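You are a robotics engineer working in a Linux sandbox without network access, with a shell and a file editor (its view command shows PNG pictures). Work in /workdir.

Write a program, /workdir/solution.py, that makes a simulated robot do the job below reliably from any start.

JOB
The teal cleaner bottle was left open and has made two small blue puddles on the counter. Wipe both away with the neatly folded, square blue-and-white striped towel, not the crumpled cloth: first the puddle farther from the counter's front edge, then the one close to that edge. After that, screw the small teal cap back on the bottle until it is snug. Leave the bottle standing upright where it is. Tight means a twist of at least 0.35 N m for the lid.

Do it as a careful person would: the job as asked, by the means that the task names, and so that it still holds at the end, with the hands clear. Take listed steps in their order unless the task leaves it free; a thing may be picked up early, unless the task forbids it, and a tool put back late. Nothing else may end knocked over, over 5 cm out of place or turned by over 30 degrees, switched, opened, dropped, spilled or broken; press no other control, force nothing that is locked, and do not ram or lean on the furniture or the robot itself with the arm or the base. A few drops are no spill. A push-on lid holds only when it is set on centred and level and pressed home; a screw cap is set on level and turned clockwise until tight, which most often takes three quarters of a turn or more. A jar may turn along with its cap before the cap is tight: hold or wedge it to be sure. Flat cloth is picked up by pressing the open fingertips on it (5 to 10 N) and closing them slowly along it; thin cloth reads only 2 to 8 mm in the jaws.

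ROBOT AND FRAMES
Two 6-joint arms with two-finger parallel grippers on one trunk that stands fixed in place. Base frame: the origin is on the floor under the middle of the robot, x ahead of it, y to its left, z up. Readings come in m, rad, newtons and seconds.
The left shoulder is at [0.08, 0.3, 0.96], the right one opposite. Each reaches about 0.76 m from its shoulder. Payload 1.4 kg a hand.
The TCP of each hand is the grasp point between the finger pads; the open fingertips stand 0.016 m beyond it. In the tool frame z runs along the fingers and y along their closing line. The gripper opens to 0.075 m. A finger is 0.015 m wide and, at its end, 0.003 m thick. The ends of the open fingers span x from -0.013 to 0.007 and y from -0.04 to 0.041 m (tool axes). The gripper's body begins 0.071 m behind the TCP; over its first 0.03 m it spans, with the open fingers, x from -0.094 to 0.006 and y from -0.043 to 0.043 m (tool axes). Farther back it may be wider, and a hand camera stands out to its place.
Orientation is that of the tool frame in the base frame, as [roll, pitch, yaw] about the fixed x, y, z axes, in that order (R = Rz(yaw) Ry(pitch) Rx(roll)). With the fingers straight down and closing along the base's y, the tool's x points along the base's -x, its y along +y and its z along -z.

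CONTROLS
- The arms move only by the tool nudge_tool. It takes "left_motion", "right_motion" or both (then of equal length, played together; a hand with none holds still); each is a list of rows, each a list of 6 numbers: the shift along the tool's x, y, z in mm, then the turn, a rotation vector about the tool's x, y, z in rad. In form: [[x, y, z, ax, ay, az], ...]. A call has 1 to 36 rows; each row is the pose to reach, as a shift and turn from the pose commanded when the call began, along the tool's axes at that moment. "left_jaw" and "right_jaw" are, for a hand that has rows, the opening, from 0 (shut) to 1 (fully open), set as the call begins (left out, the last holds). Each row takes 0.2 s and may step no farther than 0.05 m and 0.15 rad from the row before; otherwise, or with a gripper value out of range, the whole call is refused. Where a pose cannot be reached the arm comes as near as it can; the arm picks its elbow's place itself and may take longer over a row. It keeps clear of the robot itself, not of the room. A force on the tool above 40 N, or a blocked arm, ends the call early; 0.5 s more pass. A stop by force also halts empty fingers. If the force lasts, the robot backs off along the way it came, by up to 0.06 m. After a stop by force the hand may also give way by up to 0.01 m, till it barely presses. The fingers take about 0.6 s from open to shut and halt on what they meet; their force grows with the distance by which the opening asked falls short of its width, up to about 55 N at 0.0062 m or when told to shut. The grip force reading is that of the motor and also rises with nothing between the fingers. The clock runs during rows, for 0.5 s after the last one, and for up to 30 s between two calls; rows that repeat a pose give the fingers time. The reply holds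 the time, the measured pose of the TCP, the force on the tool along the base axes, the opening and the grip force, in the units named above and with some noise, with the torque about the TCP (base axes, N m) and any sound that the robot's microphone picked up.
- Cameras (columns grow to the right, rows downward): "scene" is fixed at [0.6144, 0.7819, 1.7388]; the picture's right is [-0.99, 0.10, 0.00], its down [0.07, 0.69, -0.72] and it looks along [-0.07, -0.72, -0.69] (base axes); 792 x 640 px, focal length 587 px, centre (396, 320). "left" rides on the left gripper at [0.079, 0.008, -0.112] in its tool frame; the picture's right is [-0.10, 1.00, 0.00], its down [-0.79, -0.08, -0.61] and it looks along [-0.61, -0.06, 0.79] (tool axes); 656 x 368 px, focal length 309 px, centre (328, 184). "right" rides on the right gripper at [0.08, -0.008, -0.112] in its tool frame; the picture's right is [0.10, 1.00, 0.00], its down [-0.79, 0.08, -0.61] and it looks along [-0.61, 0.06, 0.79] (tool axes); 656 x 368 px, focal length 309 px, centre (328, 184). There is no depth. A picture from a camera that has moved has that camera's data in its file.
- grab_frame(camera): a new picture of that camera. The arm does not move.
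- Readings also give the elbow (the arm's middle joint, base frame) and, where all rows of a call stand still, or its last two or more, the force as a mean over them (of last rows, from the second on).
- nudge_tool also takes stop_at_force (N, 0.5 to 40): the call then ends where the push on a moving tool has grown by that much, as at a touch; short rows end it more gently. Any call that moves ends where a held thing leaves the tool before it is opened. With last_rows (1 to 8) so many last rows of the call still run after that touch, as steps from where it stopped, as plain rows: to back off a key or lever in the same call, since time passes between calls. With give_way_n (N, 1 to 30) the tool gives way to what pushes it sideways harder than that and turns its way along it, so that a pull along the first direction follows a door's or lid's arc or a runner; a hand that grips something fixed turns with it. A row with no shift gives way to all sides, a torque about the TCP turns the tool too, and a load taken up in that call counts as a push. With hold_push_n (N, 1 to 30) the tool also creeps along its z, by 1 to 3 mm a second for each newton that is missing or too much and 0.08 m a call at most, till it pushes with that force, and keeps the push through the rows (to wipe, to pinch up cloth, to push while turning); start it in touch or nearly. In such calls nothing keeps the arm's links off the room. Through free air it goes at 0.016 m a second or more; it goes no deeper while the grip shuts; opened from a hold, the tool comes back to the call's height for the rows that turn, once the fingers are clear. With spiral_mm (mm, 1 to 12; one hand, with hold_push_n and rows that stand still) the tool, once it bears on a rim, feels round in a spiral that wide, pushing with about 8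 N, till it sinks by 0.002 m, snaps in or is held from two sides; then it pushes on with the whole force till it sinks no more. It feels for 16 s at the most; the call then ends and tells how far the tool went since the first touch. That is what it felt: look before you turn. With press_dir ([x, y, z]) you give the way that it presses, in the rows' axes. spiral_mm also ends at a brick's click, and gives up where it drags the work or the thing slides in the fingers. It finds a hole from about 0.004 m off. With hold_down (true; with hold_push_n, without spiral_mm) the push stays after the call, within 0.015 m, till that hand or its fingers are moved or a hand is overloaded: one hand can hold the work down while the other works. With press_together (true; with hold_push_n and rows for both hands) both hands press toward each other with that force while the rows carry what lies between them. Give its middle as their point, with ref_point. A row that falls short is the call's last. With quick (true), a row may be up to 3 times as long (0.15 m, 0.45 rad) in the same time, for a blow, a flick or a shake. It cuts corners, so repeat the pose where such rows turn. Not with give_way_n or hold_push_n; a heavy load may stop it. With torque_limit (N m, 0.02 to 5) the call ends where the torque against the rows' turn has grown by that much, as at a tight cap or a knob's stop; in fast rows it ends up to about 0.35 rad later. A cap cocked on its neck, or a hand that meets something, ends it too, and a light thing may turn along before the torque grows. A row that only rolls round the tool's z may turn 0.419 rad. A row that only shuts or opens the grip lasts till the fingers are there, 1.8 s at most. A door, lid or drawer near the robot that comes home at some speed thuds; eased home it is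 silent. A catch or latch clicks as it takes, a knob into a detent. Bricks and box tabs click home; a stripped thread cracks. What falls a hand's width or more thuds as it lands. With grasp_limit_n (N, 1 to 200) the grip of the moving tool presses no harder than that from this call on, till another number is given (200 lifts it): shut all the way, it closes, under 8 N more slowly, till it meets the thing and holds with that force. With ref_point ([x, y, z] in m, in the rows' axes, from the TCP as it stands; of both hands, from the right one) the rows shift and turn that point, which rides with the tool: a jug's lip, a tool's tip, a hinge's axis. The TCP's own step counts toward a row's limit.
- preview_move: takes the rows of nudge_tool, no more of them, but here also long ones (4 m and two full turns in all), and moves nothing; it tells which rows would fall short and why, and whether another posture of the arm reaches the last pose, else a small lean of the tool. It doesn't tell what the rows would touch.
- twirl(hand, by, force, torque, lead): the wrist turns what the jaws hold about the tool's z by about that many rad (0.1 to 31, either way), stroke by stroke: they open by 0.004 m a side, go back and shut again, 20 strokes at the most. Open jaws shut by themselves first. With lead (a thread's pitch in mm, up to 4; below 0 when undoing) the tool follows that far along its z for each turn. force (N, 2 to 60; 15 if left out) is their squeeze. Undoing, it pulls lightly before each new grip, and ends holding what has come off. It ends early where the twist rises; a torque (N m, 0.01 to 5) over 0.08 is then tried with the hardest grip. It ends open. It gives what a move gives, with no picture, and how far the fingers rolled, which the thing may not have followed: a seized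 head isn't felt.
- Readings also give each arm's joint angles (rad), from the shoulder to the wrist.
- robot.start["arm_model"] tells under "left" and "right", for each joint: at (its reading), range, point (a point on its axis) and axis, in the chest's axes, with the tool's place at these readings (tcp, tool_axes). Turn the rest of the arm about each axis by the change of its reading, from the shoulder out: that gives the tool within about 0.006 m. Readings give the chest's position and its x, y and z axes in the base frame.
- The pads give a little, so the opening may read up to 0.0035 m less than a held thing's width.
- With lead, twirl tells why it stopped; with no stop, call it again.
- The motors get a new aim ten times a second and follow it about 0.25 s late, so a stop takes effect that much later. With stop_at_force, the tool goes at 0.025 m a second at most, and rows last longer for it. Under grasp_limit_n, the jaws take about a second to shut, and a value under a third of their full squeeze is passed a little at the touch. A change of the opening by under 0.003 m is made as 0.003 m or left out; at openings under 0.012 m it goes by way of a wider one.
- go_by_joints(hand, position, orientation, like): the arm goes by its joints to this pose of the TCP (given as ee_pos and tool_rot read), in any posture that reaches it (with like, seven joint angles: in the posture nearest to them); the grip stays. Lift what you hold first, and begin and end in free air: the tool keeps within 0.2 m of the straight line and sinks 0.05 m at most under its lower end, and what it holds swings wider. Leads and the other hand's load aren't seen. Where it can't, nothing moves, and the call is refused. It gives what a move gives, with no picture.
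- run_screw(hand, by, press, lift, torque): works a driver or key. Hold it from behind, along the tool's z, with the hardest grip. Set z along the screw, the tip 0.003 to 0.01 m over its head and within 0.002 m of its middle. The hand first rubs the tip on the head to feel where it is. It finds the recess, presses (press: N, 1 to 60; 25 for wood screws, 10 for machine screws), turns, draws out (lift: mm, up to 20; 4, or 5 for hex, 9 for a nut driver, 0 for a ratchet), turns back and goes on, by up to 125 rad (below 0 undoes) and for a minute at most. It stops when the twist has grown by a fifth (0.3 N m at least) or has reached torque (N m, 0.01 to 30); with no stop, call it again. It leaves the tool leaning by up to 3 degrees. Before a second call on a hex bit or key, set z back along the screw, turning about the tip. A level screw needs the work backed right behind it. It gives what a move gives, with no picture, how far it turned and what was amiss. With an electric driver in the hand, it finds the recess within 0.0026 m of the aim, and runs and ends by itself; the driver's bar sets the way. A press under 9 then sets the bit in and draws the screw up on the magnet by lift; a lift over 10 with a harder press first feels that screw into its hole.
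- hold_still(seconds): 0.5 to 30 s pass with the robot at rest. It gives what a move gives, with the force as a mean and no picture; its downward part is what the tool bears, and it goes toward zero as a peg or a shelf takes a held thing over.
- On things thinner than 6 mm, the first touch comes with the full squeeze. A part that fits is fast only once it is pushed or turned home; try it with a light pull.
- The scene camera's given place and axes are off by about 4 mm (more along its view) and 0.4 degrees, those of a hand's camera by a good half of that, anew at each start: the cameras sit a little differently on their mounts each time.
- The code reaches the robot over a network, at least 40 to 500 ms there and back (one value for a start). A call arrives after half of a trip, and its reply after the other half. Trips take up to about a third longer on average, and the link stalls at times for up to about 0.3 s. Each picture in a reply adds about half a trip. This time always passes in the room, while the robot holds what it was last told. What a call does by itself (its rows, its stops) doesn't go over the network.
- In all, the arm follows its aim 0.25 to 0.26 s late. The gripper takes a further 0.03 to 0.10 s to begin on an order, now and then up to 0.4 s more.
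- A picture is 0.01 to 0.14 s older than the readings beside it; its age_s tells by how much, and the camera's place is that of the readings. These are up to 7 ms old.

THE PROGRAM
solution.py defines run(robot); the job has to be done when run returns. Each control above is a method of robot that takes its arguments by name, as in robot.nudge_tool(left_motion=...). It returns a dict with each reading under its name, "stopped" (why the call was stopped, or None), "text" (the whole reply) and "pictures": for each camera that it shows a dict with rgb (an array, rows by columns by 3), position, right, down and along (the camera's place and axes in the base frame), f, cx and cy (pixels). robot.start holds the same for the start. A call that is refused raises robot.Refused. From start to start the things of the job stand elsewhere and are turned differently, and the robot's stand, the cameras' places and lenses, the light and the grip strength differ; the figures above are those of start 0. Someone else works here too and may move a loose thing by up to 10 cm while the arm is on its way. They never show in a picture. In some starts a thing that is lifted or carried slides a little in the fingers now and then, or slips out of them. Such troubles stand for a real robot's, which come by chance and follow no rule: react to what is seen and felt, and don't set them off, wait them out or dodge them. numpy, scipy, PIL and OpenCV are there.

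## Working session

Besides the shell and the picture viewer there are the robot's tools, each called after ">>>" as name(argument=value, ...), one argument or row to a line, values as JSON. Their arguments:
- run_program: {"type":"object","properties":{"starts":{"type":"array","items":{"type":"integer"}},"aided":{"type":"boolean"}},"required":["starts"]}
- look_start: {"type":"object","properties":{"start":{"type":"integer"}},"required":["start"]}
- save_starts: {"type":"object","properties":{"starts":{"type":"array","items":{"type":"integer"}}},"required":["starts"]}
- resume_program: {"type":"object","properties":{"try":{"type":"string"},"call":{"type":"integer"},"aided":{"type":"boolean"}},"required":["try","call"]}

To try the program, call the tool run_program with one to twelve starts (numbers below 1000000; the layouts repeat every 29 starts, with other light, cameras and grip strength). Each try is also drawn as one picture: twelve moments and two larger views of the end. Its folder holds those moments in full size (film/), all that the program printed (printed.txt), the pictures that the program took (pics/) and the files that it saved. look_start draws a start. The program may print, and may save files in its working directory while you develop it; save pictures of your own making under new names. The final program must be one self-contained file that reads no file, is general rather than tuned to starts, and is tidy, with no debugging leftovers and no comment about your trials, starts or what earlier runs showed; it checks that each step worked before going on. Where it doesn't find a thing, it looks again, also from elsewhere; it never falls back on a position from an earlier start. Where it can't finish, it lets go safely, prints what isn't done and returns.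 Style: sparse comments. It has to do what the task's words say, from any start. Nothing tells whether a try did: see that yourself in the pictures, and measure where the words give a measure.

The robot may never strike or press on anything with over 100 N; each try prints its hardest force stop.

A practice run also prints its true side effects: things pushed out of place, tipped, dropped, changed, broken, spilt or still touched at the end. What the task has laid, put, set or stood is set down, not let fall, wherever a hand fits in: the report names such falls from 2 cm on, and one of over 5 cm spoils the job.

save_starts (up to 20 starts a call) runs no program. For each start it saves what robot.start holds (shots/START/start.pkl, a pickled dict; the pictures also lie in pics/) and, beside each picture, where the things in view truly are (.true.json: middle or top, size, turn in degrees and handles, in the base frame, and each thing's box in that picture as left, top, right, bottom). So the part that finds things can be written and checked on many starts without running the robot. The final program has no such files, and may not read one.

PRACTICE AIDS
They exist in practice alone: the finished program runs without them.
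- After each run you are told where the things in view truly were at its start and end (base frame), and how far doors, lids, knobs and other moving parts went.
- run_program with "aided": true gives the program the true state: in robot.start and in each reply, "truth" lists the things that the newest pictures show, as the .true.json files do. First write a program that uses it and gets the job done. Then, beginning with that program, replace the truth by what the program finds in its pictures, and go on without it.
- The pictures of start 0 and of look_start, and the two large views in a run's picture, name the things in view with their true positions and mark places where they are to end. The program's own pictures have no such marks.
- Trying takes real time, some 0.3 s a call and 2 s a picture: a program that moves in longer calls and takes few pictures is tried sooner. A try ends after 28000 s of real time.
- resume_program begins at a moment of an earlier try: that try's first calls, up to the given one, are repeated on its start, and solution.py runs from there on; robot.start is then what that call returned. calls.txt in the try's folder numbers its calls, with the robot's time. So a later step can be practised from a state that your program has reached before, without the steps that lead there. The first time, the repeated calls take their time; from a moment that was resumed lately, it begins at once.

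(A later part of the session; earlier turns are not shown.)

```bash
cd /workdir/dev; ls; cat p6_cap.py
```

```text
bfit.py
blk.py
bottle.npy
bottles.pkl
chk.py
dbg.py
e1.py
e10.py
e2.py
e3.py
e4.py
e5.py
e6.py
e7.py
e8.py
e9.py
ed.py
fin.py
final_028.py
ident.py
kin.py
lag.py
lib0.py
m0.png
m12.png
m18.png
m24.png
m6.png
mk.sh
model5.py
mont.py
noskip.py
p1_base.py
p2_view.py
p3_hand.py
p4_things.py
p5_job.py
p6_021.txt
p6_cap.py
p6_old.txt
p7_run.py
pm.py
pr.sh
r2.py
r3.py
reach.py
rp.py
sights.pkl
skip.py
t1.py
t10.py
t11.py
t12.py
t13.py
t14.py
t15.py
t16.py
t17.py
t18.py
t19.py
t2.py
t20.py
t21.py
t21a.py
t21c.py
t22.py
t23.py
t3.py
t4.py
t5.py
t6.py
t7.py
t8.py
t9.py
v.png
v1.png
vp.py
vp2.py
class Capping:
    """The right hand, nearly level, sets the cap on and turns it about the upright; the left holds the bottle."""

    STEEP, FLAT, DIP = rad(11), rad(5), rad(7)
    GRIPPED = np.array([-0.003, 0.0, -0.004])  # the cap's middle in a fresh grip, in tool axes
    TOOL_UP = np.array([-1.0, 0.0, 0.0])  # of a level hand

    def __init__(self, room):
        self.room, self.hand, self.holder = room, room.right, room.left
        self.fresh_grip(self.FLAT)
        self.spot = self.top = self.home = None
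        self.yaw = self.dip = self.engaged = 0.0
        self.steep = self.on = self.tight = self.holding = False

    def fresh_grip(self, pitch):
        self.held, self.slant = self.GRIPPED, rot([0.0, pitch, 0.0])

    @staticmethod
    def has_cap(hand):
        return 0.034 < hand.get("grip_width") < 0.044

    def cap_in(self, view):
        bottle = find_bottle(view)
        if bottle is not None:
            self.room.bottle = bottle
        hide_bottle(view, self.room.bottle)
        return find_cap(view)

    def grasp_pose(self, cap, yaw, pitch):
        R = aim(yaw, pitch)
        p = cap - R @ self.GRIPPED
        return np.r_[p[:2], max(p[2], COUNTER - 0.001 - (R @ FINGERTIP)[2])], R

    def grasps(self, cap, hands, pitches, yaws):
        """Reachable grasps, the one with most room beside the bottle and under the camera first."""
        found = []
        for hand, pitch, yaw, opening in itertools.product(hands, pitches, yaws, (0.066, 0.053)):
            p, R = self.grasp_pose(cap, yaw, pitch)
            camera = p + hand_hull(opening)[-8:] @ R.T
            under = np.maximum(self.room.edge - camera[:, 0], camera[:, 2] - COUNTER).min()
            beside = min(self.room.gaps(p + up * UP, R, opening)[1] for up in (0, 0.06))
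            if under > -0.002 and beside > -0.006 and hand.reaches(p, R) and hand.reaches(p + 0.03 * UP, R):
                score = min(beside, 0.015) + 0.6 * min(under, 0.018) + 0.1 * opening - 0.003 * abs(yaw)
                found.append((score, hand, yaw, pitch, opening))
        return [grasp[1:] for grasp in sorted(found, key=lambda grasp: -grasp[0])]

    def level_pitch(self):
        """The steepest of the level grasps from which the arm still dips the cap over the neck."""
        radial = self.hand.bearing(self.room.bottle)[0]
        over = self.room.bottle[:3] + (NECK_TOP + 0.04) * UP + 0.025 * heading(radial)
        return next((pitch for pitch in np.linspace(self.STEEP, self.FLAT, 4)
                     if self.hand.reaches(over, aim(radial, pitch + self.DIP), bend=0.5)), self.FLAT)

    def level_grasps(self, cap):
        return self.grasps(cap, [self.hand], [self.level_pitch()], rad(np.arange(-30, 31, 6)))

    def grasp_for(self, cap, level):
        grasps = self.level_grasps(cap) if level else []
        grasps = grasps or self.grasps(cap, [self.hand, self.holder], rad([55, 46, 39]), rad(np.arange(-70, 71, 10)))
        if not grasps:
            raise Trouble("the cap cannot be reached")
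        return grasps[0]

    def view_of(self, cap, hand, yaw, pitch, back, up, gap):
        p, R = cap - back * heading(yaw) + up * UP, aim(yaw, pitch)
        while hand.bearing(p)[1] > 0.4 and not hand.reaches(p, R, bend=0.6):
            p = p - 0.01 * heading(hand.bearing(p)[0])
        while self.room.gaps(p, R, hand.get("grip_width"))[1] < gap:
            p = p + 0.005 * unit((cap - self.room.bottle[:3]) * [1, 1, 0])
        self.room.travel(hand, p, R)
        return hand.look(level=True)

    def inspect(self, cap, hand):
        """Measures the cap, the bottle and the counter's edge in one picture."""
        room = self.room
        view = self.view_of(cap, hand, 0.4 * hand.bearing(cap)[0], rad(62), 0.14, 0.1, 0.04)
        bottle, share = fit_bottle(view, room.bottle[:3], 0.03, [room.bottle[3]])
        edge = Plan(view).edge()
        say('inspect', bottle, share, edge, room.edge)
        if edge is not None and abs(edge - room.edge) < 0.035:
            room.edge = edge
        place = locate(view, cap_shape(view, STANDING_CAP), cap, 0.035)
        if place is None:
            return None
        place = view.on_level(view.project(place), cap[2])
        say('close look', place, place - cap)
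        # The view from afar errs alike for the cap and the bottle.
        feet = [room.bottle[:3] + (place - cap) * (norm(place - cap) < 0.025)]
        if share > 0.1:
            feet.append(view.on_level(view.project(bottle[:3]), COUNTER))
        room.bottle[:2] = np.mean([foot for foot in feet if norm((foot - feet[0])[:2]) < 0.035], 0)[:2]
        say('bottle now', room.bottle)
        return place

    def take(self, cap, level):
        """Tries to pick the cap off the counter; gives the hand and its pitch, or None if the cap is not there."""
        hand = self.hand if cap[1] < 0.15 else self.holder
        hand.grip(0.066)
        cap = self.inspect(cap, hand)
        if cap is None:
            return None
        chosen, yaw, pitch, opening = self.grasp_for(cap, level)
        say('grasp', chosen.side, np.degrees([yaw, pitch]), opening)
        if chosen is not hand:
            self.room.rest(hand)
            hand = chosen
        hand.grip(opening)
        view = self.view_of(cap, hand, yaw, max(pitch, rad(40)), 0.05, 0.06, 0.008)
        place = locate(view, cap_shape(view, STANDING_CAP), cap, 0.025)
        say('close look', place)
        if place is None:
            return None
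        cap = np.r_[place[:2], (place[2] + 2 * cap[2]) / 3]
        p, R = self.spot = self.grasp_pose(cap - 0.003 * heading(yaw), yaw, pitch)
        self.steep = pitch > self.STEEP
        hand.move(p + 0.04 * UP, R, step=0.02)
        hand.settle(p + 0.035 * UP, R, flat=0.002, upright=0.01, tries=2)
        hand.move(p + 0.004 * UP, R, step=0.01)
        hand.settle(p, R, flat=0.0015, upright=0.0025, tries=5)
        say('at cap', (hand.pose()[0] - p) * 1e3)
        if hand.pose()[0][2] < p[2] + 0.008:
            hand.grip(0.0, 25)
        say('gripped', hand.get('grip_width'))
        if not self.has_cap(hand):
            hand.grip(opening)
        hand.move(p + 0.05 * UP - 0.005 * heading(yaw), R, step=0.012)
        return hand, pitch

    def lay_down(self, hand, p, R):
        self.room.travel(hand, p + 0.04 * UP, R, step=0.025)
        hand.move(p + 0.004 * UP, R, step=0.01)
        hand.settle(p - 0.002 * UP, R, flat=0.004, upright=0.003, tries=3)
        hand.grip(0.055)
        hand.move(p + 0.06 * UP, R, step=0.015)

    def put_down(self):
        for hand in (self.hand, self.holder):
            if self.has_cap(hand):
                self.lay_down(hand, *self.spot)
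                self.room.rest(hand)

    def bring_forward(self, hand, pitch):
        """Sets the cap down by the edge, where the camera under a level hand hangs clear of the counter."""
        sites = [np.array([self.room.edge + 0.065, y, COUNTER + CAP_H / 2]) for y in np.arange(-0.4, 0.16, 0.02)]
        for site in sorted(sites, key=lambda site: norm(site - hand.pose()[0])):
            p, R = self.grasp_pose(site, hand.bearing(site)[0], pitch)
            if (norm(site[:2] - self.room.bottle[:2]) > 0.12 and self.room.gaps(p, R, 0.055)[1] > 0.03
                    and hand.reaches(p, R, bend=0.6) and self.level_grasps(site)):
                return self.lay_down(hand, p, R)
        raise Trouble("there is no room for the cap by the edge")

    def seek(self, level):
        self.room.rest_both()
        for view in self.room.lookouts((self.holder, self.hand)):
            cap = self.cap_in(view)
            say('cap', cap, self.room.bottle)
            if cap is not None:
                self.room.rest_both()
                taken = self.take(cap, level)
                if taken:
                    return taken
                self.room.rest_both()
        raise Trouble("the cap was not found")

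    def fetch(self):
        misses = 0
        for _ in range(6):
            hand, pitch = self.seek(level=misses % 3 < 2)
            if not self.has_cap(hand):
                misses += 1
            elif self.steep:
                self.bring_forward(hand, pitch)
                misses = 0
            else:
                self.fresh_grip(pitch)
                return
        raise Trouble("the cap could not be picked up")

    def pose(self, centre, yaw):
        R = aim(yaw, self.dip) @ self.slant
        return centre - R @ self.held, R

    def centre(self):
        p, R = self.hand.pose()
        return p + R @ self.held

    def settle(self, centre, yaw, **options):
        return self.hand.settle(centre, self.pose(centre, yaw)[1], self.held, **options)

    def headings(self, top, rise=0.012):
        """The headings, from low to high, from which the hand can work the cap."""
        yaws = self.hand.bearing(top)[0] + rad(np.arange(-44, 45, 4))
        return [yaw for yaw in yaws if self.hand.reaches(*self.pose(top + rise * UP, yaw), bend=0.5)]

    def sweep(self, top):
        yaws = self.headings(top)
        if len(yaws) < 3:
            raise Trouble("the bottle's top is out of reach")
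        return yaws[0], yaws[-1]

    def sight(self, neck, reach, level=False):
        """Measures the cap in the fingers and the neck's top in one picture, so that their errors cancel."""
        if not self.has_cap(self.hand):
            raise Trouble("the cap slipped out of the fingers")
        view = self.hand.look(level=level)
        neck = locate(view, neck_shape(view), neck, reach)
        if neck is None:
            raise Trouble("the bottle's neck was not where it had been")
        view.hidden[:] = 0
        p, R = self.hand.pose()
        shape = cap_shape(view, HELD_CAP)
        axis = R @ self.slant.T @ self.TOOL_UP
        fit = np.r_[search_outline(view, shape, self.centre(), 0.015)[1], axis[:2] / axis[2]]
        spread = np.array([0.02, 0.02, 0.02, 0.15, 0.15])
        for _ in range(2):
            fit, share = fit_outline(view, shape, fit, spread, hollow=mouth_shape(view))
        if share > 0.55:
            self.held = R.T @ (fit[:3] - p)
            self.slant = rot(np.cross(R.T @ unit(UP + np.r_[fit[3:], 0]), self.TOOL_UP))
        say('sight', neck, 'held', self.held * 1e3, np.degrees(rotvec(self.slant)).round(1), np.degrees(fit[3:]).round(1), round(share, 2), (fit[:3] - neck) * 1e3)
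        return neck

    def hook(self, neck, ahead):
        """Lets the cap's dipped far edge down behind the neck and draws it back until the near edge drops too."""
        forward = heading(self.yaw)
        self.settle(neck + ahead * forward + 0.035 * UP, self.yaw, flat=0.001, upright=0.003, tries=5)
        before = 1.0
        for _ in range(18):
            centre = self.centre()
            height = centre[2] - neck[2]
            p, R = self.hand.fk(self.hand.sent_angles() + self.hand.offsets)  # dbg
            say('  hook', (centre - neck) @ rot(UP * self.yaw) * 1e3, round((centre - p - R @ self.held)[2] * 1e3))
            if height < 0.019:
                return True
            resting = height < 0.0255 or height < 0.029 and before - height < 0.0007
            ahead, before = ahead - 0.0013 * resting, height
            if ahead < -0.007 or not self.has_cap(self.hand):
                break
            aside = np.clip((neck + ahead * forward - centre)[:2], -0.003, 0.003)
            self.hand.shift(np.r_[aside, -0.0015 if resting else -0.0035], rows=3)
        return False

    def press_home(self, neck):
        """Levels the cap and presses it down; tells whether it sits on the thread."""
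        self.top, self.dip = np.r_[(self.centre() + neck)[:2] / 2, neck[2] + SEATED], 0.0
        self.twist(self.yaw, push=2.0)
        say('seated', (self.centre() - self.top) * 1e3)
        return self.has_cap(self.hand) and abs(self.centre()[2] - self.top[2]) < 0.007

    def dip_over(self, neck):
        """Chooses the dip, and a heading that leaves room for a long first turn."""
        self.yaw = self.hand.bearing(neck)[0]
        for self.dip in np.linspace(self.DIP, self.DIP / 2, 4):
            yaws = self.headings(neck + 0.005 * heading(self.yaw), rise=0.038)
            if yaws:
                self.yaw = max(self.yaw, yaws[-1] - rad(4) * (len(yaws) < 20))
                return

    def seat(self):
        neck = self.room.bottle[:3] + NECK_TOP * UP
        radial, self.dip = self.hand.bearing(neck)[0], 0.0
        self.room.travel(self.hand, *self.pose(neck + 0.04 * UP - 0.11 * heading(radial), radial), step=0.03)
        self.room.bottle = self.bottle_pose()
        neck = self.sight(self.room.bottle[:3] + NECK_TOP * UP, 0.04, level=True)
        self.hand.move(*self.pose(neck + 0.052 * UP - 0.07 * heading(radial), radial), step=0.025)
        self.hand.move(*self.pose(neck + 0.05 * UP, radial), step=0.025)
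        for ahead in (0.004, 0.006, 0.004, 0.008):
            self.dip_over(neck)
            say('dip', np.degrees([self.dip, self.yaw - radial]))
            self.hand.move(*self.pose(neck + 0.046 * UP, self.yaw), step=0.02)
            for _ in range(3):
                self.settle(neck + 0.003 * heading(self.yaw) + 0.039 * UP, self.yaw, flat=0.002, upright=0.004, tries=4)
                before, neck = neck, self.sight(neck, 0.02)
                if norm(neck - before) < 0.004:
                    break
            if self.hook(neck, ahead) and self.press_home(neck):
                self.on, self.engaged = True, 0.0
                self.room.bottle[:2] = self.top[:2]
                if self.home is None:
                    self.home = self.room.bottle.copy()
                return
            self.lift_off(neck)
        raise Trouble("the cap would not go over the neck")

    def lift_off(self, neck):
        for _ in range(5):
            if self.centre()[2] < neck[2] + 0.036:
                self.hand.shift(0.016 * UP)

    def side_view(self):
        view = self.room.overlook(self.holder, self.room.bottle, apart=0.33)
        self.room.rest(self.holder)
        return view

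    def bottle_pose(self, turn=0.0, spread=0.3):
        """The bottle's foot and yaw; of the two yaws that look alike, the one nearer to what is expected."""
        expected = self.room.bottle[3] + turn
        yaws = expected + np.arange(-spread, spread + 0.01, 0.3)
        best = (None, 0.0)
        for source in (self.room.scene, self.side_view):
            view = source()
            fit = fit_bottle(view, self.room.bottle[:3], 0.035, yaws, self.on)
            if fit[1] < 0.4 and not (self.on and self.has_cap(self.hand)):
                fit = find_bottle(view), 0.4
            say('bottle', fit[0], None if fit[0] is None else np.degrees(fit[0][3]), fit[1])
            if fit[0] is not None and fit[1] > best[1]:
                best = fit
            if best[1] > 0.54:
                break
        if best[1] < 0.3:
            raise Trouble("the bottle was lost from view")
        foot = self.centre() if self.on and self.has_cap(self.hand) else best[0]
        return np.r_[foot[:2], COUNTER, expected + wrap(best[0][3] - expected, np.pi)]

    def twist(self, yaw, push=0.0):
        """Swings the hand about the bottle's axis to this heading."""
        path, q = [], None
        for step in np.linspace(self.yaw, yaw, int(abs(yaw - self.yaw) / 0.09) + 2):
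            q = self.hand.solve(*self.pose(self.top, step), q)
            path.append(self.hand.load(q, push))
        self.yaw = yaw
        if self.hand.send(self.hand.spaced(path)):
            raise Trouble("the hand was stopped while it turned the cap")

    def relax(self):
        self.yaw = yaw_of(self.hand.pose()[1] @ self.slant.T)
        self.twist(self.yaw)

    def release(self):
        if self.has_cap(self.hand):
            self.relax()
        self.hand.grip(0.068)
        self.fresh_grip(self.FLAT)

    def regrip(self, yaw):
        if self.has_cap(self.hand):
            self.release()
        self.twist(yaw)
        view = self.hand.look()
        top = locate(view, cap_shape(view, SCREWED_CAP), self.top, 0.015, least=0.2)
        say('regrip', top, self.top)
        if top is not None and abs(top[2] - self.top[2]) < 0.008:
            self.top = top
        self.settle(self.top, yaw, flat=0.0015, upright=0.002, tries=5)
        self.hand.grip(0.0, 45)
        if not self.has_cap(self.hand):
            raise Trouble("the fingers missed the cap on the bottle")

    def approach(self):
        """Looks at the bottle's top from afar and takes hold of the cap; tells whether it was there."""
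        top = self.room.bottle[:3] + (NECK_TOP + SEATED) * UP
        self.yaw, self.dip = self.hand.bearing(top)[0], 0.0
        self.hand.grip(0.068)
        self.fresh_grip(self.FLAT)
        for back, reach in ((0.12, 0.04), (0.06, 0.02)):
            self.room.travel(self.hand, *self.pose(top - back * heading(self.yaw), self.yaw), step=0.025)
            view = self.hand.look(level=True)
            rise = teal_rise(view, top)
            say('rise', rise * 1e3)
            if rise < 0.009 and not self.tight:
                self.on = False
                return False
            top[2] = COUNTER + NECK_TOP + np.clip(rise - CAP_H / 2, SEATED, PERCHED)
            top = locate(view, cap_shape(view, SCREWED_CAP), top, reach, least=0.3)
            if top is None:
                raise Trouble("the cap was not seen on the bottle")
        self.top, self.room.bottle[:2] = top, top[:2]
        self.on = self.tight or top[2] < COUNTER + NECK_TOP + (SEATED + PERCHED) / 2
        self.hand.move(*self.pose(top, self.yaw), step=0.015)
        self.regrip(self.yaw)
        if not self.on:
            self.lift_off(top - PERCHED * UP)
        elif self.home is None:
            self.home = self.room.bottle.copy()
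        return True

    def hold_pose(self, foot, yaw, back=0.02, up=0.0, pitch=STEEP):
        return np.r_[foot[:2], COUNTER + 0.1 + up] - back * heading(yaw), aim(yaw, pitch)

    def hold_headings(self, foot, bend=0.75):
        yaws = self.holder.bearing(foot)[0] + rad(np.arange(-24, 9, 4))
        return [yaw for yaw in yaws if self.holder.reaches(*self.hold_pose(foot, yaw), bend=bend)]

    def holdable(self):
        """Whether the bottle's narrow side faces the left hand, within its reach."""
        bottle = self.room.bottle
        return any(abs(wrap(bottle[3] - yaw, np.pi)) < rad(5) for yaw in self.hold_headings(bottle))

    def way_into_reach(self):
        """The least shift and turn of the bottle after which the left hand can hold it with ease."""
        bottle = self.room.bottle
        for shift in np.arange(0, 0.35, 0.01):
            foot = bottle[:3] - shift * heading(self.holder.bearing(bottle)[0])
            foot[0] = max(foot[0], min(bottle[0], self.room.edge + 0.08))
            yaws = self.hold_headings(foot, bend=0.95)
            if len(yaws) > 3:
                off = wrap((yaws[0] + yaws[-1]) / 2 - bottle[3], np.pi)
                return foot - bottle[:3], off - np.clip(off, -rad(4), rad(4))
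        raise Trouble("the left hand cannot get at the bottle")

    def carry(self, top, turn):
        """Lifts the bottle just clear of the counter by its cap and sets it down with its top there, turned."""
        hand, start, yaw = self.hand, self.top, self.yaw
        q = hand.solve(*self.pose(start + 0.008 * UP, yaw))
        before, floor = hand.look(), self.centre()[2]
        for lift in np.arange(1.5, 6.5, 0.6):
            hand.send(hand.spaced([hand.load(q, -lift)] * 3))
            if self.centre()[2] > floor + 0.006:
                break
        followed = hand.look().teal.sum() / before.teal.sum()
        say('lifted', lift, (self.centre()[2] - floor) * 1e3, followed)
        if followed < 0.95 and not self.tight:
            self.engaged = 0.0
            self.twist(yaw, push=2.0)
            raise Trouble("the thread had not caught yet")
        n = int(max(norm(top - start) / 0.02, abs(turn) / 0.18)) + 1
        for k in range(n):
            path = []
            for share in (k + np.arange(1, 4) / 3) / n:
                q = hand.solve(*self.pose(start + (top - start) * share + 0.008 * UP, yaw + turn * share), q)
                path.append(hand.load(q, -lift))
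            self.top, self.yaw = start + (top - start) * share, yaw + turn * share
            self.room.bottle = self.room.bottle + np.r_[(top - start)[:2], 0, turn] / n
            stopped = hand.send(hand.spaced(path))
            if not self.has_cap(hand):
                raise Trouble("the bottle slipped out of the fingers")
            if stopped:
                raise Trouble(f"the bottle's move was cut short ({self.room.link.reading['stopped']})")
            lift += 50 * (floor + 0.009 - self.centre()[2])
            hand.look(); say('  carry', (self.centre()[2] - floor) * 1e3, lift)
        q = hand.solve(*self.pose(top, self.yaw), q)
        hand.send(hand.spaced([hand.load(q, push) for push in np.linspace(-lift, 1.5, 12)], step=0.01))

    def move_bottle(self, shift, turn):
        """Turns the bottle by its cap; it is lifted only if it has to be shifted too."""
        top = self.top + shift
        for _ in range(4):
            (low, high), (end_low, end_high) = self.sweep(self.top), self.sweep(top)
            part = np.clip(turn, end_low - high, end_high - low)
            first, last = max(low, end_low - part), min(high, end_high - part)
            if not first - 0.05 < self.yaw < last + 0.05:
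                self.regrip((first + last) / 2)
            if shift.any() and (norm(top - self.top) > 0.012 or not self.tight):
                self.carry(top, part)
            else:
                self.twist(self.yaw + part)
                self.room.bottle[3] += part
            turn -= part
            if abs(turn) < rad(4):
                break
        self.room.bottle = self.bottle_pose()

    def run_down(self):
        """Turns the cap one-handed. The bottle turns along by degrees, until the left hand can take it."""
        for _ in range(14):
            if self.holdable():
                return
            yaws, bottle_yaw = self.hold_headings(self.room.bottle), self.room.bottle[3]
            if len(yaws) < 3 and self.engaged > rad(95):
                say('into reach', self.way_into_reach())
                self.move_bottle(*self.way_into_reach())
                continue
            low, high = self.sweep(self.top)
            if self.yaw < low + 0.2:
                self.regrip(high)
            stroke = min(self.yaw - low, np.pi if len(yaws) < 3 else (bottle_yaw - yaws[0]) % np.pi)
            self.twist(self.yaw - stroke, push=3.5)
            self.twist(self.yaw)
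            self.room.bottle = self.bottle_pose(-stroke / 2, 0.9)
            dragged = bottle_yaw - self.room.bottle[3]
            self.engaged += (stroke - dragged) * (1.0 if dragged > rad(8) else 0.4)
            say('engaged', np.degrees([stroke, self.engaged]), (self.centre() - self.top) * 1e3)
        raise Trouble("the bottle would not come round for the left hand")

    def hold(self):
        holder, bottle = self.holder, self.room.bottle
        radial = holder.bearing(bottle)[0]
        yaw = radial + np.clip(wrap(bottle[3] - radial, np.pi), rad(-27), rad(11))
        holder.grip(JAW_SPAN)
        seen = False
        for back, up, pitch in ((0.22, 0.06, 25), (0.16, 0.03, 14)):
            self.room.travel(holder, *self.hold_pose(bottle, yaw, back, up, rad(pitch)))
            fit, share = fit_bottle(holder.look(level=True), bottle[:3], 0.035, [bottle[3]], capped=True)
            say('left sees', fit, share)
            if share > 0.3:
                bottle, seen = np.r_[fit[:3], bottle[3]], True
        if not seen:
            raise Trouble("the left hand does not see the bottle")
        p, R = self.hold_pose(bottle, yaw, 0.085)
        holder.move(p, R, step=0.02)
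        holder.settle(p, R, flat=0.0015, upright=0.006, tries=4)
        self.holding = True
        holder.shift(0.067 * heading(yaw), rows=8)
        width = holder.grip(0.0, 25)
        say('left grip', width, (holder.pose()[0] - self.hold_pose(bottle, yaw)[0]) * 1e3)
        if not 0.052 < width < 0.066:
            raise Trouble("the left hand did not get hold of the bottle")
        return yaw

    def unhold(self):
        if self.holding:
            self.holder.grip(JAW_SPAN)
            yaw = yaw_of(self.holder.pose()[1])
            self.holder.shift(-0.11 * heading(yaw) + 0.015 * UP, rows=9)
            self.room.bottle[3] += wrap(yaw - self.room.bottle[3], np.pi)
            self.holding = False

    def tighten(self, held_from):
        for stroke in range(12):
            low, high = self.sweep(self.top)
            low = max(low, held_from + rad(42))
            if stroke:
                self.regrip(high)
            twists = np.zeros(2)
            while self.yaw > low + 0.03:
                self.twist(max(low, self.yaw - (0.15 if twists[0] < 0.28 else 0.05)), push=2.0)
                twists = np.array([self.hand.get("ft_torque")[2], -self.holder.get("ft_torque")[2]])
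                self.hand.look(); say('  twist', round(np.degrees(self.yaw)), twists, round(np.degrees(yaw_of(self.hand.pose()[1]) - self.yaw), 1))
                if twists[0] > 0.7 and twists[1] > 0.45 or twists[0] > 0.95:
                    self.tight = True
                    self.relax()
                    return
        raise Trouble("the cap did not get tight")

    def screw(self):
        self.run_down()
        high = self.sweep(self.top)[1]
        if self.yaw < high - 0.1:
            self.regrip(high)
        self.tighten(self.hold())
        self.unhold()
        self.room.rest(self.holder)
        self.room.bottle = self.bottle_pose()

    def way_home(self):
        way = self.home - self.room.bottle
        return np.r_[way[:2], 0], wrap(way[3], 2 * np.pi)

    def in_place(self, distance=0.04, angle=rad(20)):
        return self.home is None or norm(self.way_home()[0]) < distance and abs(self.way_home()[1]) < angle

    def put_back(self):
        for _ in range(5):
            say('back', self.way_home()[0] * 1e3, np.degrees(self.way_home()[1]))
            if self.in_place(0.015, rad(10)):
                break
            if not self.has_cap(self.hand):
                self.approach()
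            shift, turn = self.way_home()
            # A turn that is long for its shift is made first, with the bottle standing.
            self.move_bottle(shift * (norm(shift) > max(0.013, abs(turn) / 18)), turn)
        self.recover()
        if not self.in_place():
            raise Trouble("the bottle is not back in its place")

    def finish(self):
        """Goes on from wherever the cap is now."""
        if not self.tight:
            if self.steep:
                self.put_down()
            if not self.has_cap(self.hand) and not (self.spot and self.approach()):
                self.fetch()
            if not self.on:
                self.seat()
            self.screw()
        self.put_back()

    def back_off(self):
        self.unhold()
        neck = self.room.bottle[:3] + NECK_TOP * UP
        carrying = self.has_cap(self.hand) and not self.on
        if norm(self.centre() - neck) < 0.08:
            if carrying:
                self.lift_off(neck)
            else:
                self.release()
            self.hand.shift(-0.09 * heading(yaw_of(self.hand.pose()[1])), rows=7)
        self.room.rest(self.holder)
        if not carrying:
            self.room.rest(self.hand)

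    def recover(self):
        self.back_off()
        self.room.bottle = self.bottle_pose(0.0, 1.5)

    def let_go(self):
        self.back_off()
        self.put_down()
```

```bash
cd /workdir/dev; cat mk.sh fin.py ed.py; cat p7_run.py; wc -l p*.py
```

```text
#!/bin/bash
cd /workdir/dev; cat p1_base.py p2_view.py p3_hand.py "$@" > ../solution.py; python3 -m py_compile ../solution.py
import re
s=''.join(open('/workdir/dev/'+n).read() for n in 'p1_base.py p2_view.py p3_hand.py p4_things.py p5_job.py p6_cap.py p7_run.py'.split())
out=[]
for l in s.split('\n'):
    t=l.strip()
    if re.match(r'((self\.)?hand\.look\(\); |room\.scene\(\); )?say\(',t) or t.endswith('# dbg'): continue
    out.append(l.replace('if not SKIP_WIPE: ','').replace(' or SKIP_WIPE',''))
s='\n'.join(out)
s=re.sub(r'\n{4,}','\n\n\n',s)
s=re.sub(r'(?<=[^\n])\n\n?(class |def )',r'\n\n\n\1',s)
open('/workdir/solution.py','w').write(s.rstrip()+'\n')
class F:
    def __init__(s,n): s.n=n; s.s=open(n).read()
    def rep(s,a,b,count=1):
        assert s.s.count(a)==count,(s.s.count(a),a)
        s.s=s.s.replace(a,b); return s
    def between(s,a,b,new):
        i=s.s.index(a);j=s.s.index(b,i) if b else len(s.s)
        s.s=s.s[:i]+new+s.s[j:]; return s
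    def save(s): open(s.n,'w').write(s.s)
def persist(step, recover, tries=4):
    """Does the step, recovering and trying again after trouble; tells whether it got done."""
    for attempt in range(tries):
        try:
            if attempt:
                recover()
            step()
            return True
        except (Trouble, ValueError, cv2.error) as trouble:
            print(f"Trouble: {trouble}.")
    return False


def run(robot):
    room = Room(robot)
    wiping, capping = Wiping(room), Capping(room)
    if persist(room.survey, lambda: None, tries=2):
        if not SKIP_WIPE: persist(wiping.finish, wiping.back_off)
        persist(wiping.back_off, lambda: None, tries=2)
    if wiping.wiped == 2 or SKIP_WIPE:
        persist(capping.finish, capping.recover, tries=7)
        persist(capping.let_go, lambda: None, tries=2)
    room.scene(); say('end')
    undone = [what for what, done in (
        ("wiping the far puddle", wiping.wiped > 0), ("wiping the near puddle", wiping.wiped > 1),
        ("putting the towel back", wiping.in_place()), ("screwing the cap tight", capping.tight),
        ("putting the bottle back", capping.in_place())) if not done]
    print(f"Not done: {', '.join(undone)}." if undone else "Both puddles are wiped and the cap is tight.")
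   66 p1_base.py
  190 p2_view.py
  265 p3_hand.py
  197 p4_things.py
  253 p5_job.py
  588 p6_cap.py
   28 p7_run.py
   11 pm.py
 1598 total
```

```bash
cd /workdir/dev; cat p1_base.py p3_hand.py; cat dbg.py noskip.py skip.py
```

```text
import itertools

import cv2
import numpy as np
from scipy.ndimage import map_coordinates
from scipy.optimize import least_squares
from scipy.spatial import ConvexHull
from scipy.spatial.transform import Rotation

# Sizes of the things and of the furniture, in m.
COUNTER, SLAB = 0.914, 0.03
CAP_R, CAP_H, MOUTH_R = 0.020, 0.024, 0.018
NECK_R, NECK_TOP = 0.0171, 0.2335
SEATED, PERCHED = 0.009, 0.026  # the cap's middle over the neck's top: on the thread, and merely resting there
BOTTLE_PROFILE = np.array([  # height, half length, half width, squareness
    [0.000, 0.0460, 0.0270, 3.0], [0.004, 0.0495, 0.0300, 3.0], [0.155, 0.0498, 0.0300, 2.9],
    [0.166, 0.0480, 0.0290, 2.6], [0.190, 0.0346, 0.0245, 2.3], [0.210, 0.0230, 0.0203, 2.1],
    [0.221, 0.0182, 0.0174, 2.0], [NECK_TOP, NECK_R, NECK_R, 2.0]])
TOWEL_SIDE, TOWEL_H = 0.161, 0.017
JAW_SPAN = 0.075
FINGERTIP = np.array([0.007, 0.0, 0.016])  # its lower corner, in tool axes

UP = np.array([0.0, 0.0, 1.0])
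rad = np.radians
norm = np.linalg.norm


class Trouble(Exception):
    pass


def rot(v):
    return Rotation.from_rotvec(v).as_matrix()


def rotvec(R):
    return Rotation.from_matrix(R).as_rotvec()


def unit(v):
    return v / norm(v, axis=-1, keepdims=True)


def heading(angle):
    return np.array([np.cos(angle), np.sin(angle), 0.0])


def wrap(angle, period):
    return (angle + period / 2) % period - period / 2


def aim(yaw, pitch):
    """Tool axes with a level closing line and the fingers pitched below the horizon."""
    z = heading(yaw) * np.cos(pitch) - UP * np.sin(pitch)
    y = heading(yaw + np.pi / 2)
    return np.column_stack([np.cross(y, z), y, z])


def yaw_of(R):
    return np.arctan2(-R[0, 1], R[1, 1])


def disc(radius):
    return cv2.getStructuringElement(cv2.MORPH_ELLIPSE, (2 * radius + 1,) * 2)


def hand_hull(opening):
    """Points on the fingers, the gripper's body, the wrist and, last, the camera, in tool axes."""
    half = opening / 2
    finger = np.array([(0.007, half + 0.004, 0.016), (-0.013, half + 0.004, 0.016), (0.007, half + 0.012, -0.015),
                       (0.007, half + 0.022, -0.045), (-0.055, half + 0.022, -0.045), (0.007, half + 0.028, -0.071),
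                       (-0.094, half + 0.028, -0.071)])
    return np.vstack([finger, finger * [1, -1, 1], [(-0.044, 0, -0.071), (0.006, 0, -0.071)],
                      box([-0.094, -0.048, -0.1], [0.006, 0.048, -0.071]),
                      box([-0.08, -0.035, -0.2], [-0.01, 0.035, -0.14]),
                      box([0.067, -0.02, -0.124], [0.092, 0.02, -0.1])])


class Hand:
    """One arm. Poses are true ones: the readings corrected by joint offsets that its camera measures."""

    JOINTS = [0, 1, 3, 4, 5, 6]
    STIFFNESS = np.array([80.0, 80.0, 80.0, 10.0, 10.0, 10.0])
    OFFSET_SPREAD = rad([0.4, 0.4, 0.4, 2.5, 2.5, 3.0])
    EASY = np.array([0.0, 0.4, 1.5, 0.0, 1.57, 0.0])

    def __init__(self, link, side):
        self.link, self.side = link, side
        model = link.reading["arm_model"][side]
        chest = np.array(link.reading["chest position"])
        self.q0 = np.array(model["at"])[self.JOINTS]
        self.axes = unit(np.array(model["axis"])[self.JOINTS])
        self.points = np.array(model["point"])[self.JOINTS] + chest
        self.low, self.high = (np.array(model["range"])[self.JOINTS] + [0.04, -0.04]).T
        self.low[2] = 0.3
        self.shoulder = self.points[0, :2]
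        self.p0 = np.array(model["tcp"]) + chest
        self.R0 = Rotation.from_matrix(np.array(model["tool_axes"]).T).as_matrix()
        self.offsets = np.zeros(6)
        self.lines = []
        self.sent = self.read_pose()
        self.adrift = False  # after a row has fallen short, the commanded pose is only roughly known

    def get(self, name):
        return self.link.reading[f"{self.side}_{name}"]

    def angles(self):
        return np.array(self.get("joint angles"))[self.JOINTS]

    def read_pose(self):
        return np.array(self.get("ee_pos")), Rotation.from_euler("xyz", self.get("tool_rot")).as_matrix()

    def bearing(self, p):
        x, y = np.asarray(p)[:2] - self.shoulder
        return np.arctan2(y, x), np.hypot(x, y)

    def rest_pose(self, swing=0.0):
        return np.r_[self.shoulder, 1.02] + 0.18 * heading(swing), aim(swing, rad(80))

    def chain(self, q):
        R, t, axes, points = np.eye(3), np.zeros(3), [], []
        for axis, point, turn in zip(self.axes, self.points, rot(self.axes * (q - self.q0)[:, None])):
            axes.append(R @ axis)
            points.append(R @ point + t)
            t = t + R @ (point - turn @ point)
            R = R @ turn
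        return R @ self.p0 + t, R @ self.R0, np.array(axes), np.array(points)

    def fk(self, q):
        return self.chain(q)[:2]

    def jacobian(self, q):
        p, _, axes, points = self.chain(q)
        return np.vstack([np.cross(axes, p - points).T, axes.T])

    def ik(self, p, R, seed=None, strict=True):
        """Joint readings for a true pose, or None if it is out of reach."""
        q = self.EASY if seed is None else seed
        scale = np.array([1, 1, 1, 0.2, 0.2, 0.2])
        for _ in range(40):
            at, turned, axes, points = self.chain(q + self.offsets)
            miss = np.r_[p - at, rotvec(R @ turned.T)] * scale
            if norm(miss) < 1e-4:
                return q
            J = np.vstack([np.cross(axes, at - points).T, axes.T]) * scale[:, None]
            step = np.linalg.solve(J.T @ J + 1e-5 * np.eye(6), J.T @ miss)
            barred = (q <= self.low) & (step < 0) | (q >= self.high) & (step > 0)
            if barred.any():
                J = J * ~barred
                step = np.linalg.solve(J.T @ J + 1e-5 * np.eye(6), J.T @ miss)
            if np.abs(step).max() < 1e-4:
                break
            q = np.clip(q + step * min(1, 0.4 / np.abs(step).max()), self.low, self.high)
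        return None if strict else q

    def corrected(self, p, R, q):
        (a, A), (b, B) = self.fk(q), self.fk(q + self.offsets)
        return b + B @ A.T @ (p - a), B @ A.T @ R

    def pose(self):
        return self.corrected(*self.read_pose(), self.angles())

    def sent_angles(self):
        q = self.angles()
        for _ in range(4):
            at, turned = self.fk(q)
            J = self.jacobian(q)
            miss = np.r_[self.sent[0] - at, rotvec(self.sent[1] @ turned.T)]
            q = q + np.linalg.solve(J.T @ J + 1e-6 * np.eye(6), J.T @ miss)
        return q

    def cover(self, view):
        """Marks what this arm hides in another camera's picture."""
        p, R, _, points = self.chain(self.angles() + self.offsets)
        joints = [points[1], points[2], points[3], points[4], p + R @ [-0.044, 0, -0.11]]
        for a, b in zip(joints, joints[1:]):
            view.hide(np.vstack([end + box([-0.04] * 3, [0.04] * 3) for end in (a, b)]), grow=3)
        view.hide(p + hand_hull(self.get("grip_width"))[:-8] @ R.T, grow=5)
        view.hide(p + box([-0.02, -0.02, -0.13], [0.095, 0.02, -0.095]) @ R.T, grow=3)

    def look(self, picture=None, level=False):
        view = View(picture or self.link.picture(self.side))
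        p, R = self.read_pose()
        half = self.get("grip_width") / 2
        for s in (-1, 1):
            finger = [(0.007, half + 0.001, 0.016), (0.007, half + 0.004, 0.016), (0.007, half + 0.027, -0.071),
                      (0.0, half + 0.022, -0.045), (-0.08, half + 0.001, -0.06), (-0.08, half + 0.03, -0.07)]
            view.hide(p + np.array(finger) * [1, s, 1] @ R.T)
        view.hide(p + box([-0.09, -0.058, -0.1], [0.007, 0.058, -0.066]) @ R.T)
        if level:
            self.learn_offsets(view)
        view.pos, view.R = self.corrected(view.pos, view.R, self.angles())
        return view

    def learn_offsets(self, view):
        """Fits the joint offsets so that the room's straight edges run along the base axes."""
        normals, lengths = straight_edges(view)
        q = self.angles()
        if len(lengths) < 6 or any(norm(q - angles) < 0.15 for angles, _, _ in self.lines):
            return
        if not self.lines:
            grid = rad(np.arange(-9, 9.1, 0.75))
            turns = np.stack(np.meshgrid(grid, grid, grid), -1).reshape(-1, 3)
            skew = np.abs(np.einsum("kij,nj->kni", rot(turns), normals)).min(2)
            best = turns[(np.exp(-0.5 * (skew / (0.008 + 0.3 / lengths)) ** 2) @ lengths).argmax()]
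            self.offsets[3:] = np.linalg.lstsq(self.jacobian(q)[3:, 3:], best, rcond=0.1)[0]
        self.lines.append((q, normals @ self.fk(q)[1], lengths))
        for gate in (0.03, 0.015, 0.012):
            information, pull = np.diag(self.OFFSET_SPREAD ** -2.0), -self.offsets / self.OFFSET_SPREAD ** 2
            for angles, in_tool, lengths in self.lines:
                _, R, axes, _ = self.chain(angles + self.offsets)
                n = in_tool @ R.T
                along = np.eye(3)[np.abs(n).argmin(1)]
                skew = np.sum(n * along, 1)
                weight = (1 / (0.003 + 1.5 * lengths ** -1.5)) ** 2 * np.exp(-(skew / (gate + 0.2 / lengths)) ** 2)
                A = np.cross(n, along)
                H, g = A.T @ (A * weight[:, None]), -A.T @ (skew * weight)
                # The arm also flexes a little differently in each posture.
                soften = np.linalg.inv(np.eye(3) + H * rad(0.4) ** 2)
                information = information + axes @ soften @ H @ axes.T
                pull = pull + axes @ soften @ g
            self.offsets = self.offsets + np.linalg.solve(information, pull)

    def send(self, path, jaw=None, **options):
        """Plays joint vectors as rows; tells whether they were cut short."""
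        poses = [self.fk(q) for q in path]
        for i in range(0, len(poses), 36):
            p, R = self.sent
            part = poses[i:i + 36]
            rows = [np.r_[R.T @ (a - p) * 1000, rotvec(R.T @ A)].tolist() for a, A in part]
            if jaw is not None:
                options[f"{self.side}_jaw"] = float(np.clip(jaw / JAW_SPAN, 0, 1))
            reply = self.link.call("nudge_tool", **{f"{self.side}_motion": rows}, **options)
            self.sent = part[-1]
            self.adrift |= "out of reach" in reply["text"]
            if reply["stopped"] or "would meet" in reply["text"]:
                self.sent = self.read_pose()
                return True
        return False

    def spaced(self, waypoints, step=0.035, turn=0.12):
        """Joint vectors from the commanded ones through the waypoints, close enough to be rows."""
        path, a = [], self.sent_angles()
        for b in waypoints:
            places = [self.fk(a + (b - a) * t) for t in np.linspace(0, 1, 5)]
            longest = max(max(norm(p1 - p0) / step, norm(rotvec(R1 @ R0.T)) / turn)
                          for (p0, R0), (p1, R1) in zip(places, places[1:]))
            n = int(max(4 * longest, abs(b[2] - a[2]) / (3.5 * step))) + 1
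            path += [a + (b - a) * (k + 1) / n for k in range(n)]
            a = b
        return path

    def reaches(self, p, R, bend=0.3):
        q = self.ik(p, R)
        return q is not None and q[2] >= bend

    def solve(self, p, R, seed=None):
        """Joint readings for a pose, or for one close to it."""
        q = self.ik(p, R, self.angles() if seed is None else seed)
        q = self.ik(p, R, strict=False) if q is None else q
        if norm(self.fk(q + self.offsets)[0] - p) > 0.025:
            raise Trouble(f"the {self.side} hand cannot reach {np.round(p, 2)}")
        return q

    def swing(self, p, R, step=0.035, **options):
        return self.send(self.spaced([self.solve(p, R)], step), **options)

    def line(self, start, end):
        (a, A), (b, B) = start, end
        turn = rotvec(B @ A.T)
        n = int(max(norm(b - a) / 0.03, norm(turn) / 0.11)) + 1
        path, q = [], self.angles()
        for t in np.arange(1, n + 1) / n:
            q = self.ik(a + (b - a) * t, rot(turn * t) @ A, q, strict=False)
            path.append(q)
        return path

    def move(self, p, R=None, step=0.035, **options):
        here = self.fk(self.sent_angles() + self.offsets)
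        return self.send(self.spaced(self.line(here, (p, here[1] if R is None else R)), step), **options)

    def shift(self, by, rows=4, turn=(0, 0, 0), **options):
        """Moves the command on from where it is, so that the lag of the joints carries over."""
        q = self.sent_angles()
        p, R = self.fk(q + self.offsets)
        end = self.ik(p + by, rot(turn) @ R, q, strict=False)
        return self.send(self.spaced([q + (end - q) * (k + 1) / rows for k in range(rows)]), **options)

    def settle(self, p, R, point=np.zeros(3), flat=0.001, upright=0.003, tries=7):
        """Brings a point of the tool to p against the joints' friction."""
        for _ in range(tries):
            at, turned = self.pose()
            miss, turn = p - at - turned @ point, rotvec(R @ turned.T)
            if norm(miss[:2]) < flat and abs(miss[2]) < upright and norm(turn) < rad(2):
                return True
            self.shift(miss * [1, 1, 0.7], turn=turn * 0.6 * (norm(turn) > rad(1)))
        return False

    def load(self, q, push, drag=np.zeros(3)):
        """The command that presses down, and drags, with these forces from the joint angles q."""
        return q + (drag - push * UP) @ self.jacobian(q)[:3] / self.STIFFNESS

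    def grip(self, opening, force=None):
        options = {} if force is None else {"grasp_limit_n": force}
        self.send([self.sent_angles()] * 5, jaw=opening, **options)
        return self.get("grip_width")

    def anchor(self, p, R):
        """An absolute move, after which the commanded pose is known exactly."""
        p, R = self.fk(self.solve(p, R))
        self.link.call("go_by_joints", hand=self.side, position=p.tolist(),
                       orientation=Rotation.from_matrix(R).as_euler("xyz").tolist())
        self.sent, self.adrift = (p, R), False


class Link:
    def __init__(self, robot):
        self.robot = robot
        self.start = self.reading = robot.start

    def call(self, name, **arguments):
        try:
            self.reading = getattr(self.robot, name)(**arguments)
        except self.robot.Refused as refusal:
            raise Trouble(f"a move was refused ({refusal})") from None
        return self.reading

    def picture(self, camera):
        return self.robot.grab_frame(camera=camera)["pictures"][camera]




# ---- development wrapper ----
import pickle, traceback, time
np.set_printoptions(precision=4, suppress=True, linewidth=200)
LOG = []
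SAY = open('say.txt', 'w')
_print = print
def print(*a):
    _print(*a, file=SAY, flush=True)
    if not str(a[0]).startswith(('<', '  <')): _print(f'[{len(LOG)-1}]', *a)
class Spy:
    def __init__(s, robot):
        s._r = robot; s.start = robot.start; s.Refused = robot.Refused; LOG.append(robot.start)
    def __getattr__(s, name):
        def f(**k):
            o = getattr(s._r, name)(**k); o2 = dict(o); o2['call'] = (name, k); LOG.append(o2)
            if o.get('stopped'): print(f'  <{len(LOG)-1}> STOP', o['stopped'])
            for l in o['text'].split('\n'):
                if l and not l.startswith(('left_', 'right_', 'time', 'chest', 'taken', 'stopped', 'stops so', 'truth')) and 'joints allow' not in l: print(f'  <{len(LOG)-1}> TEXT', l[:200])
            return o
        return f
def TR(name):
    for o in LOG[::-1]:
        for x in o.get('truth', []):
            if x['name'] == name: return x
def say(*a):
    s = ''
    if 'truth' in LOG[-1]:
        b, c = TR('cleaner bottle'), TR('lid')
        w = TR('folded tea towel')
        s = f"| W {w['centre'][:2]} {w['yaw']} | B {b['centre']} {b['yaw']} {b['tilt']} C {c['centre']} {c['yaw']} {c['tilt']}"
    print(f'<{len(LOG)-1}>', *a, s)
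_run = run
def run(robot):
    try: _run(Spy(robot))
    finally:
        for o in LOG:
            for p in o.get('pictures', {}).values():
                if o is not LOG[0]: p['png'] = cv2.imencode('.png', p.pop('rgb'))[1]
        pickle.dump(LOG, open('log.pkl', 'wb'))
SKIP_WIPE = False
SKIP_WIPE = True
```

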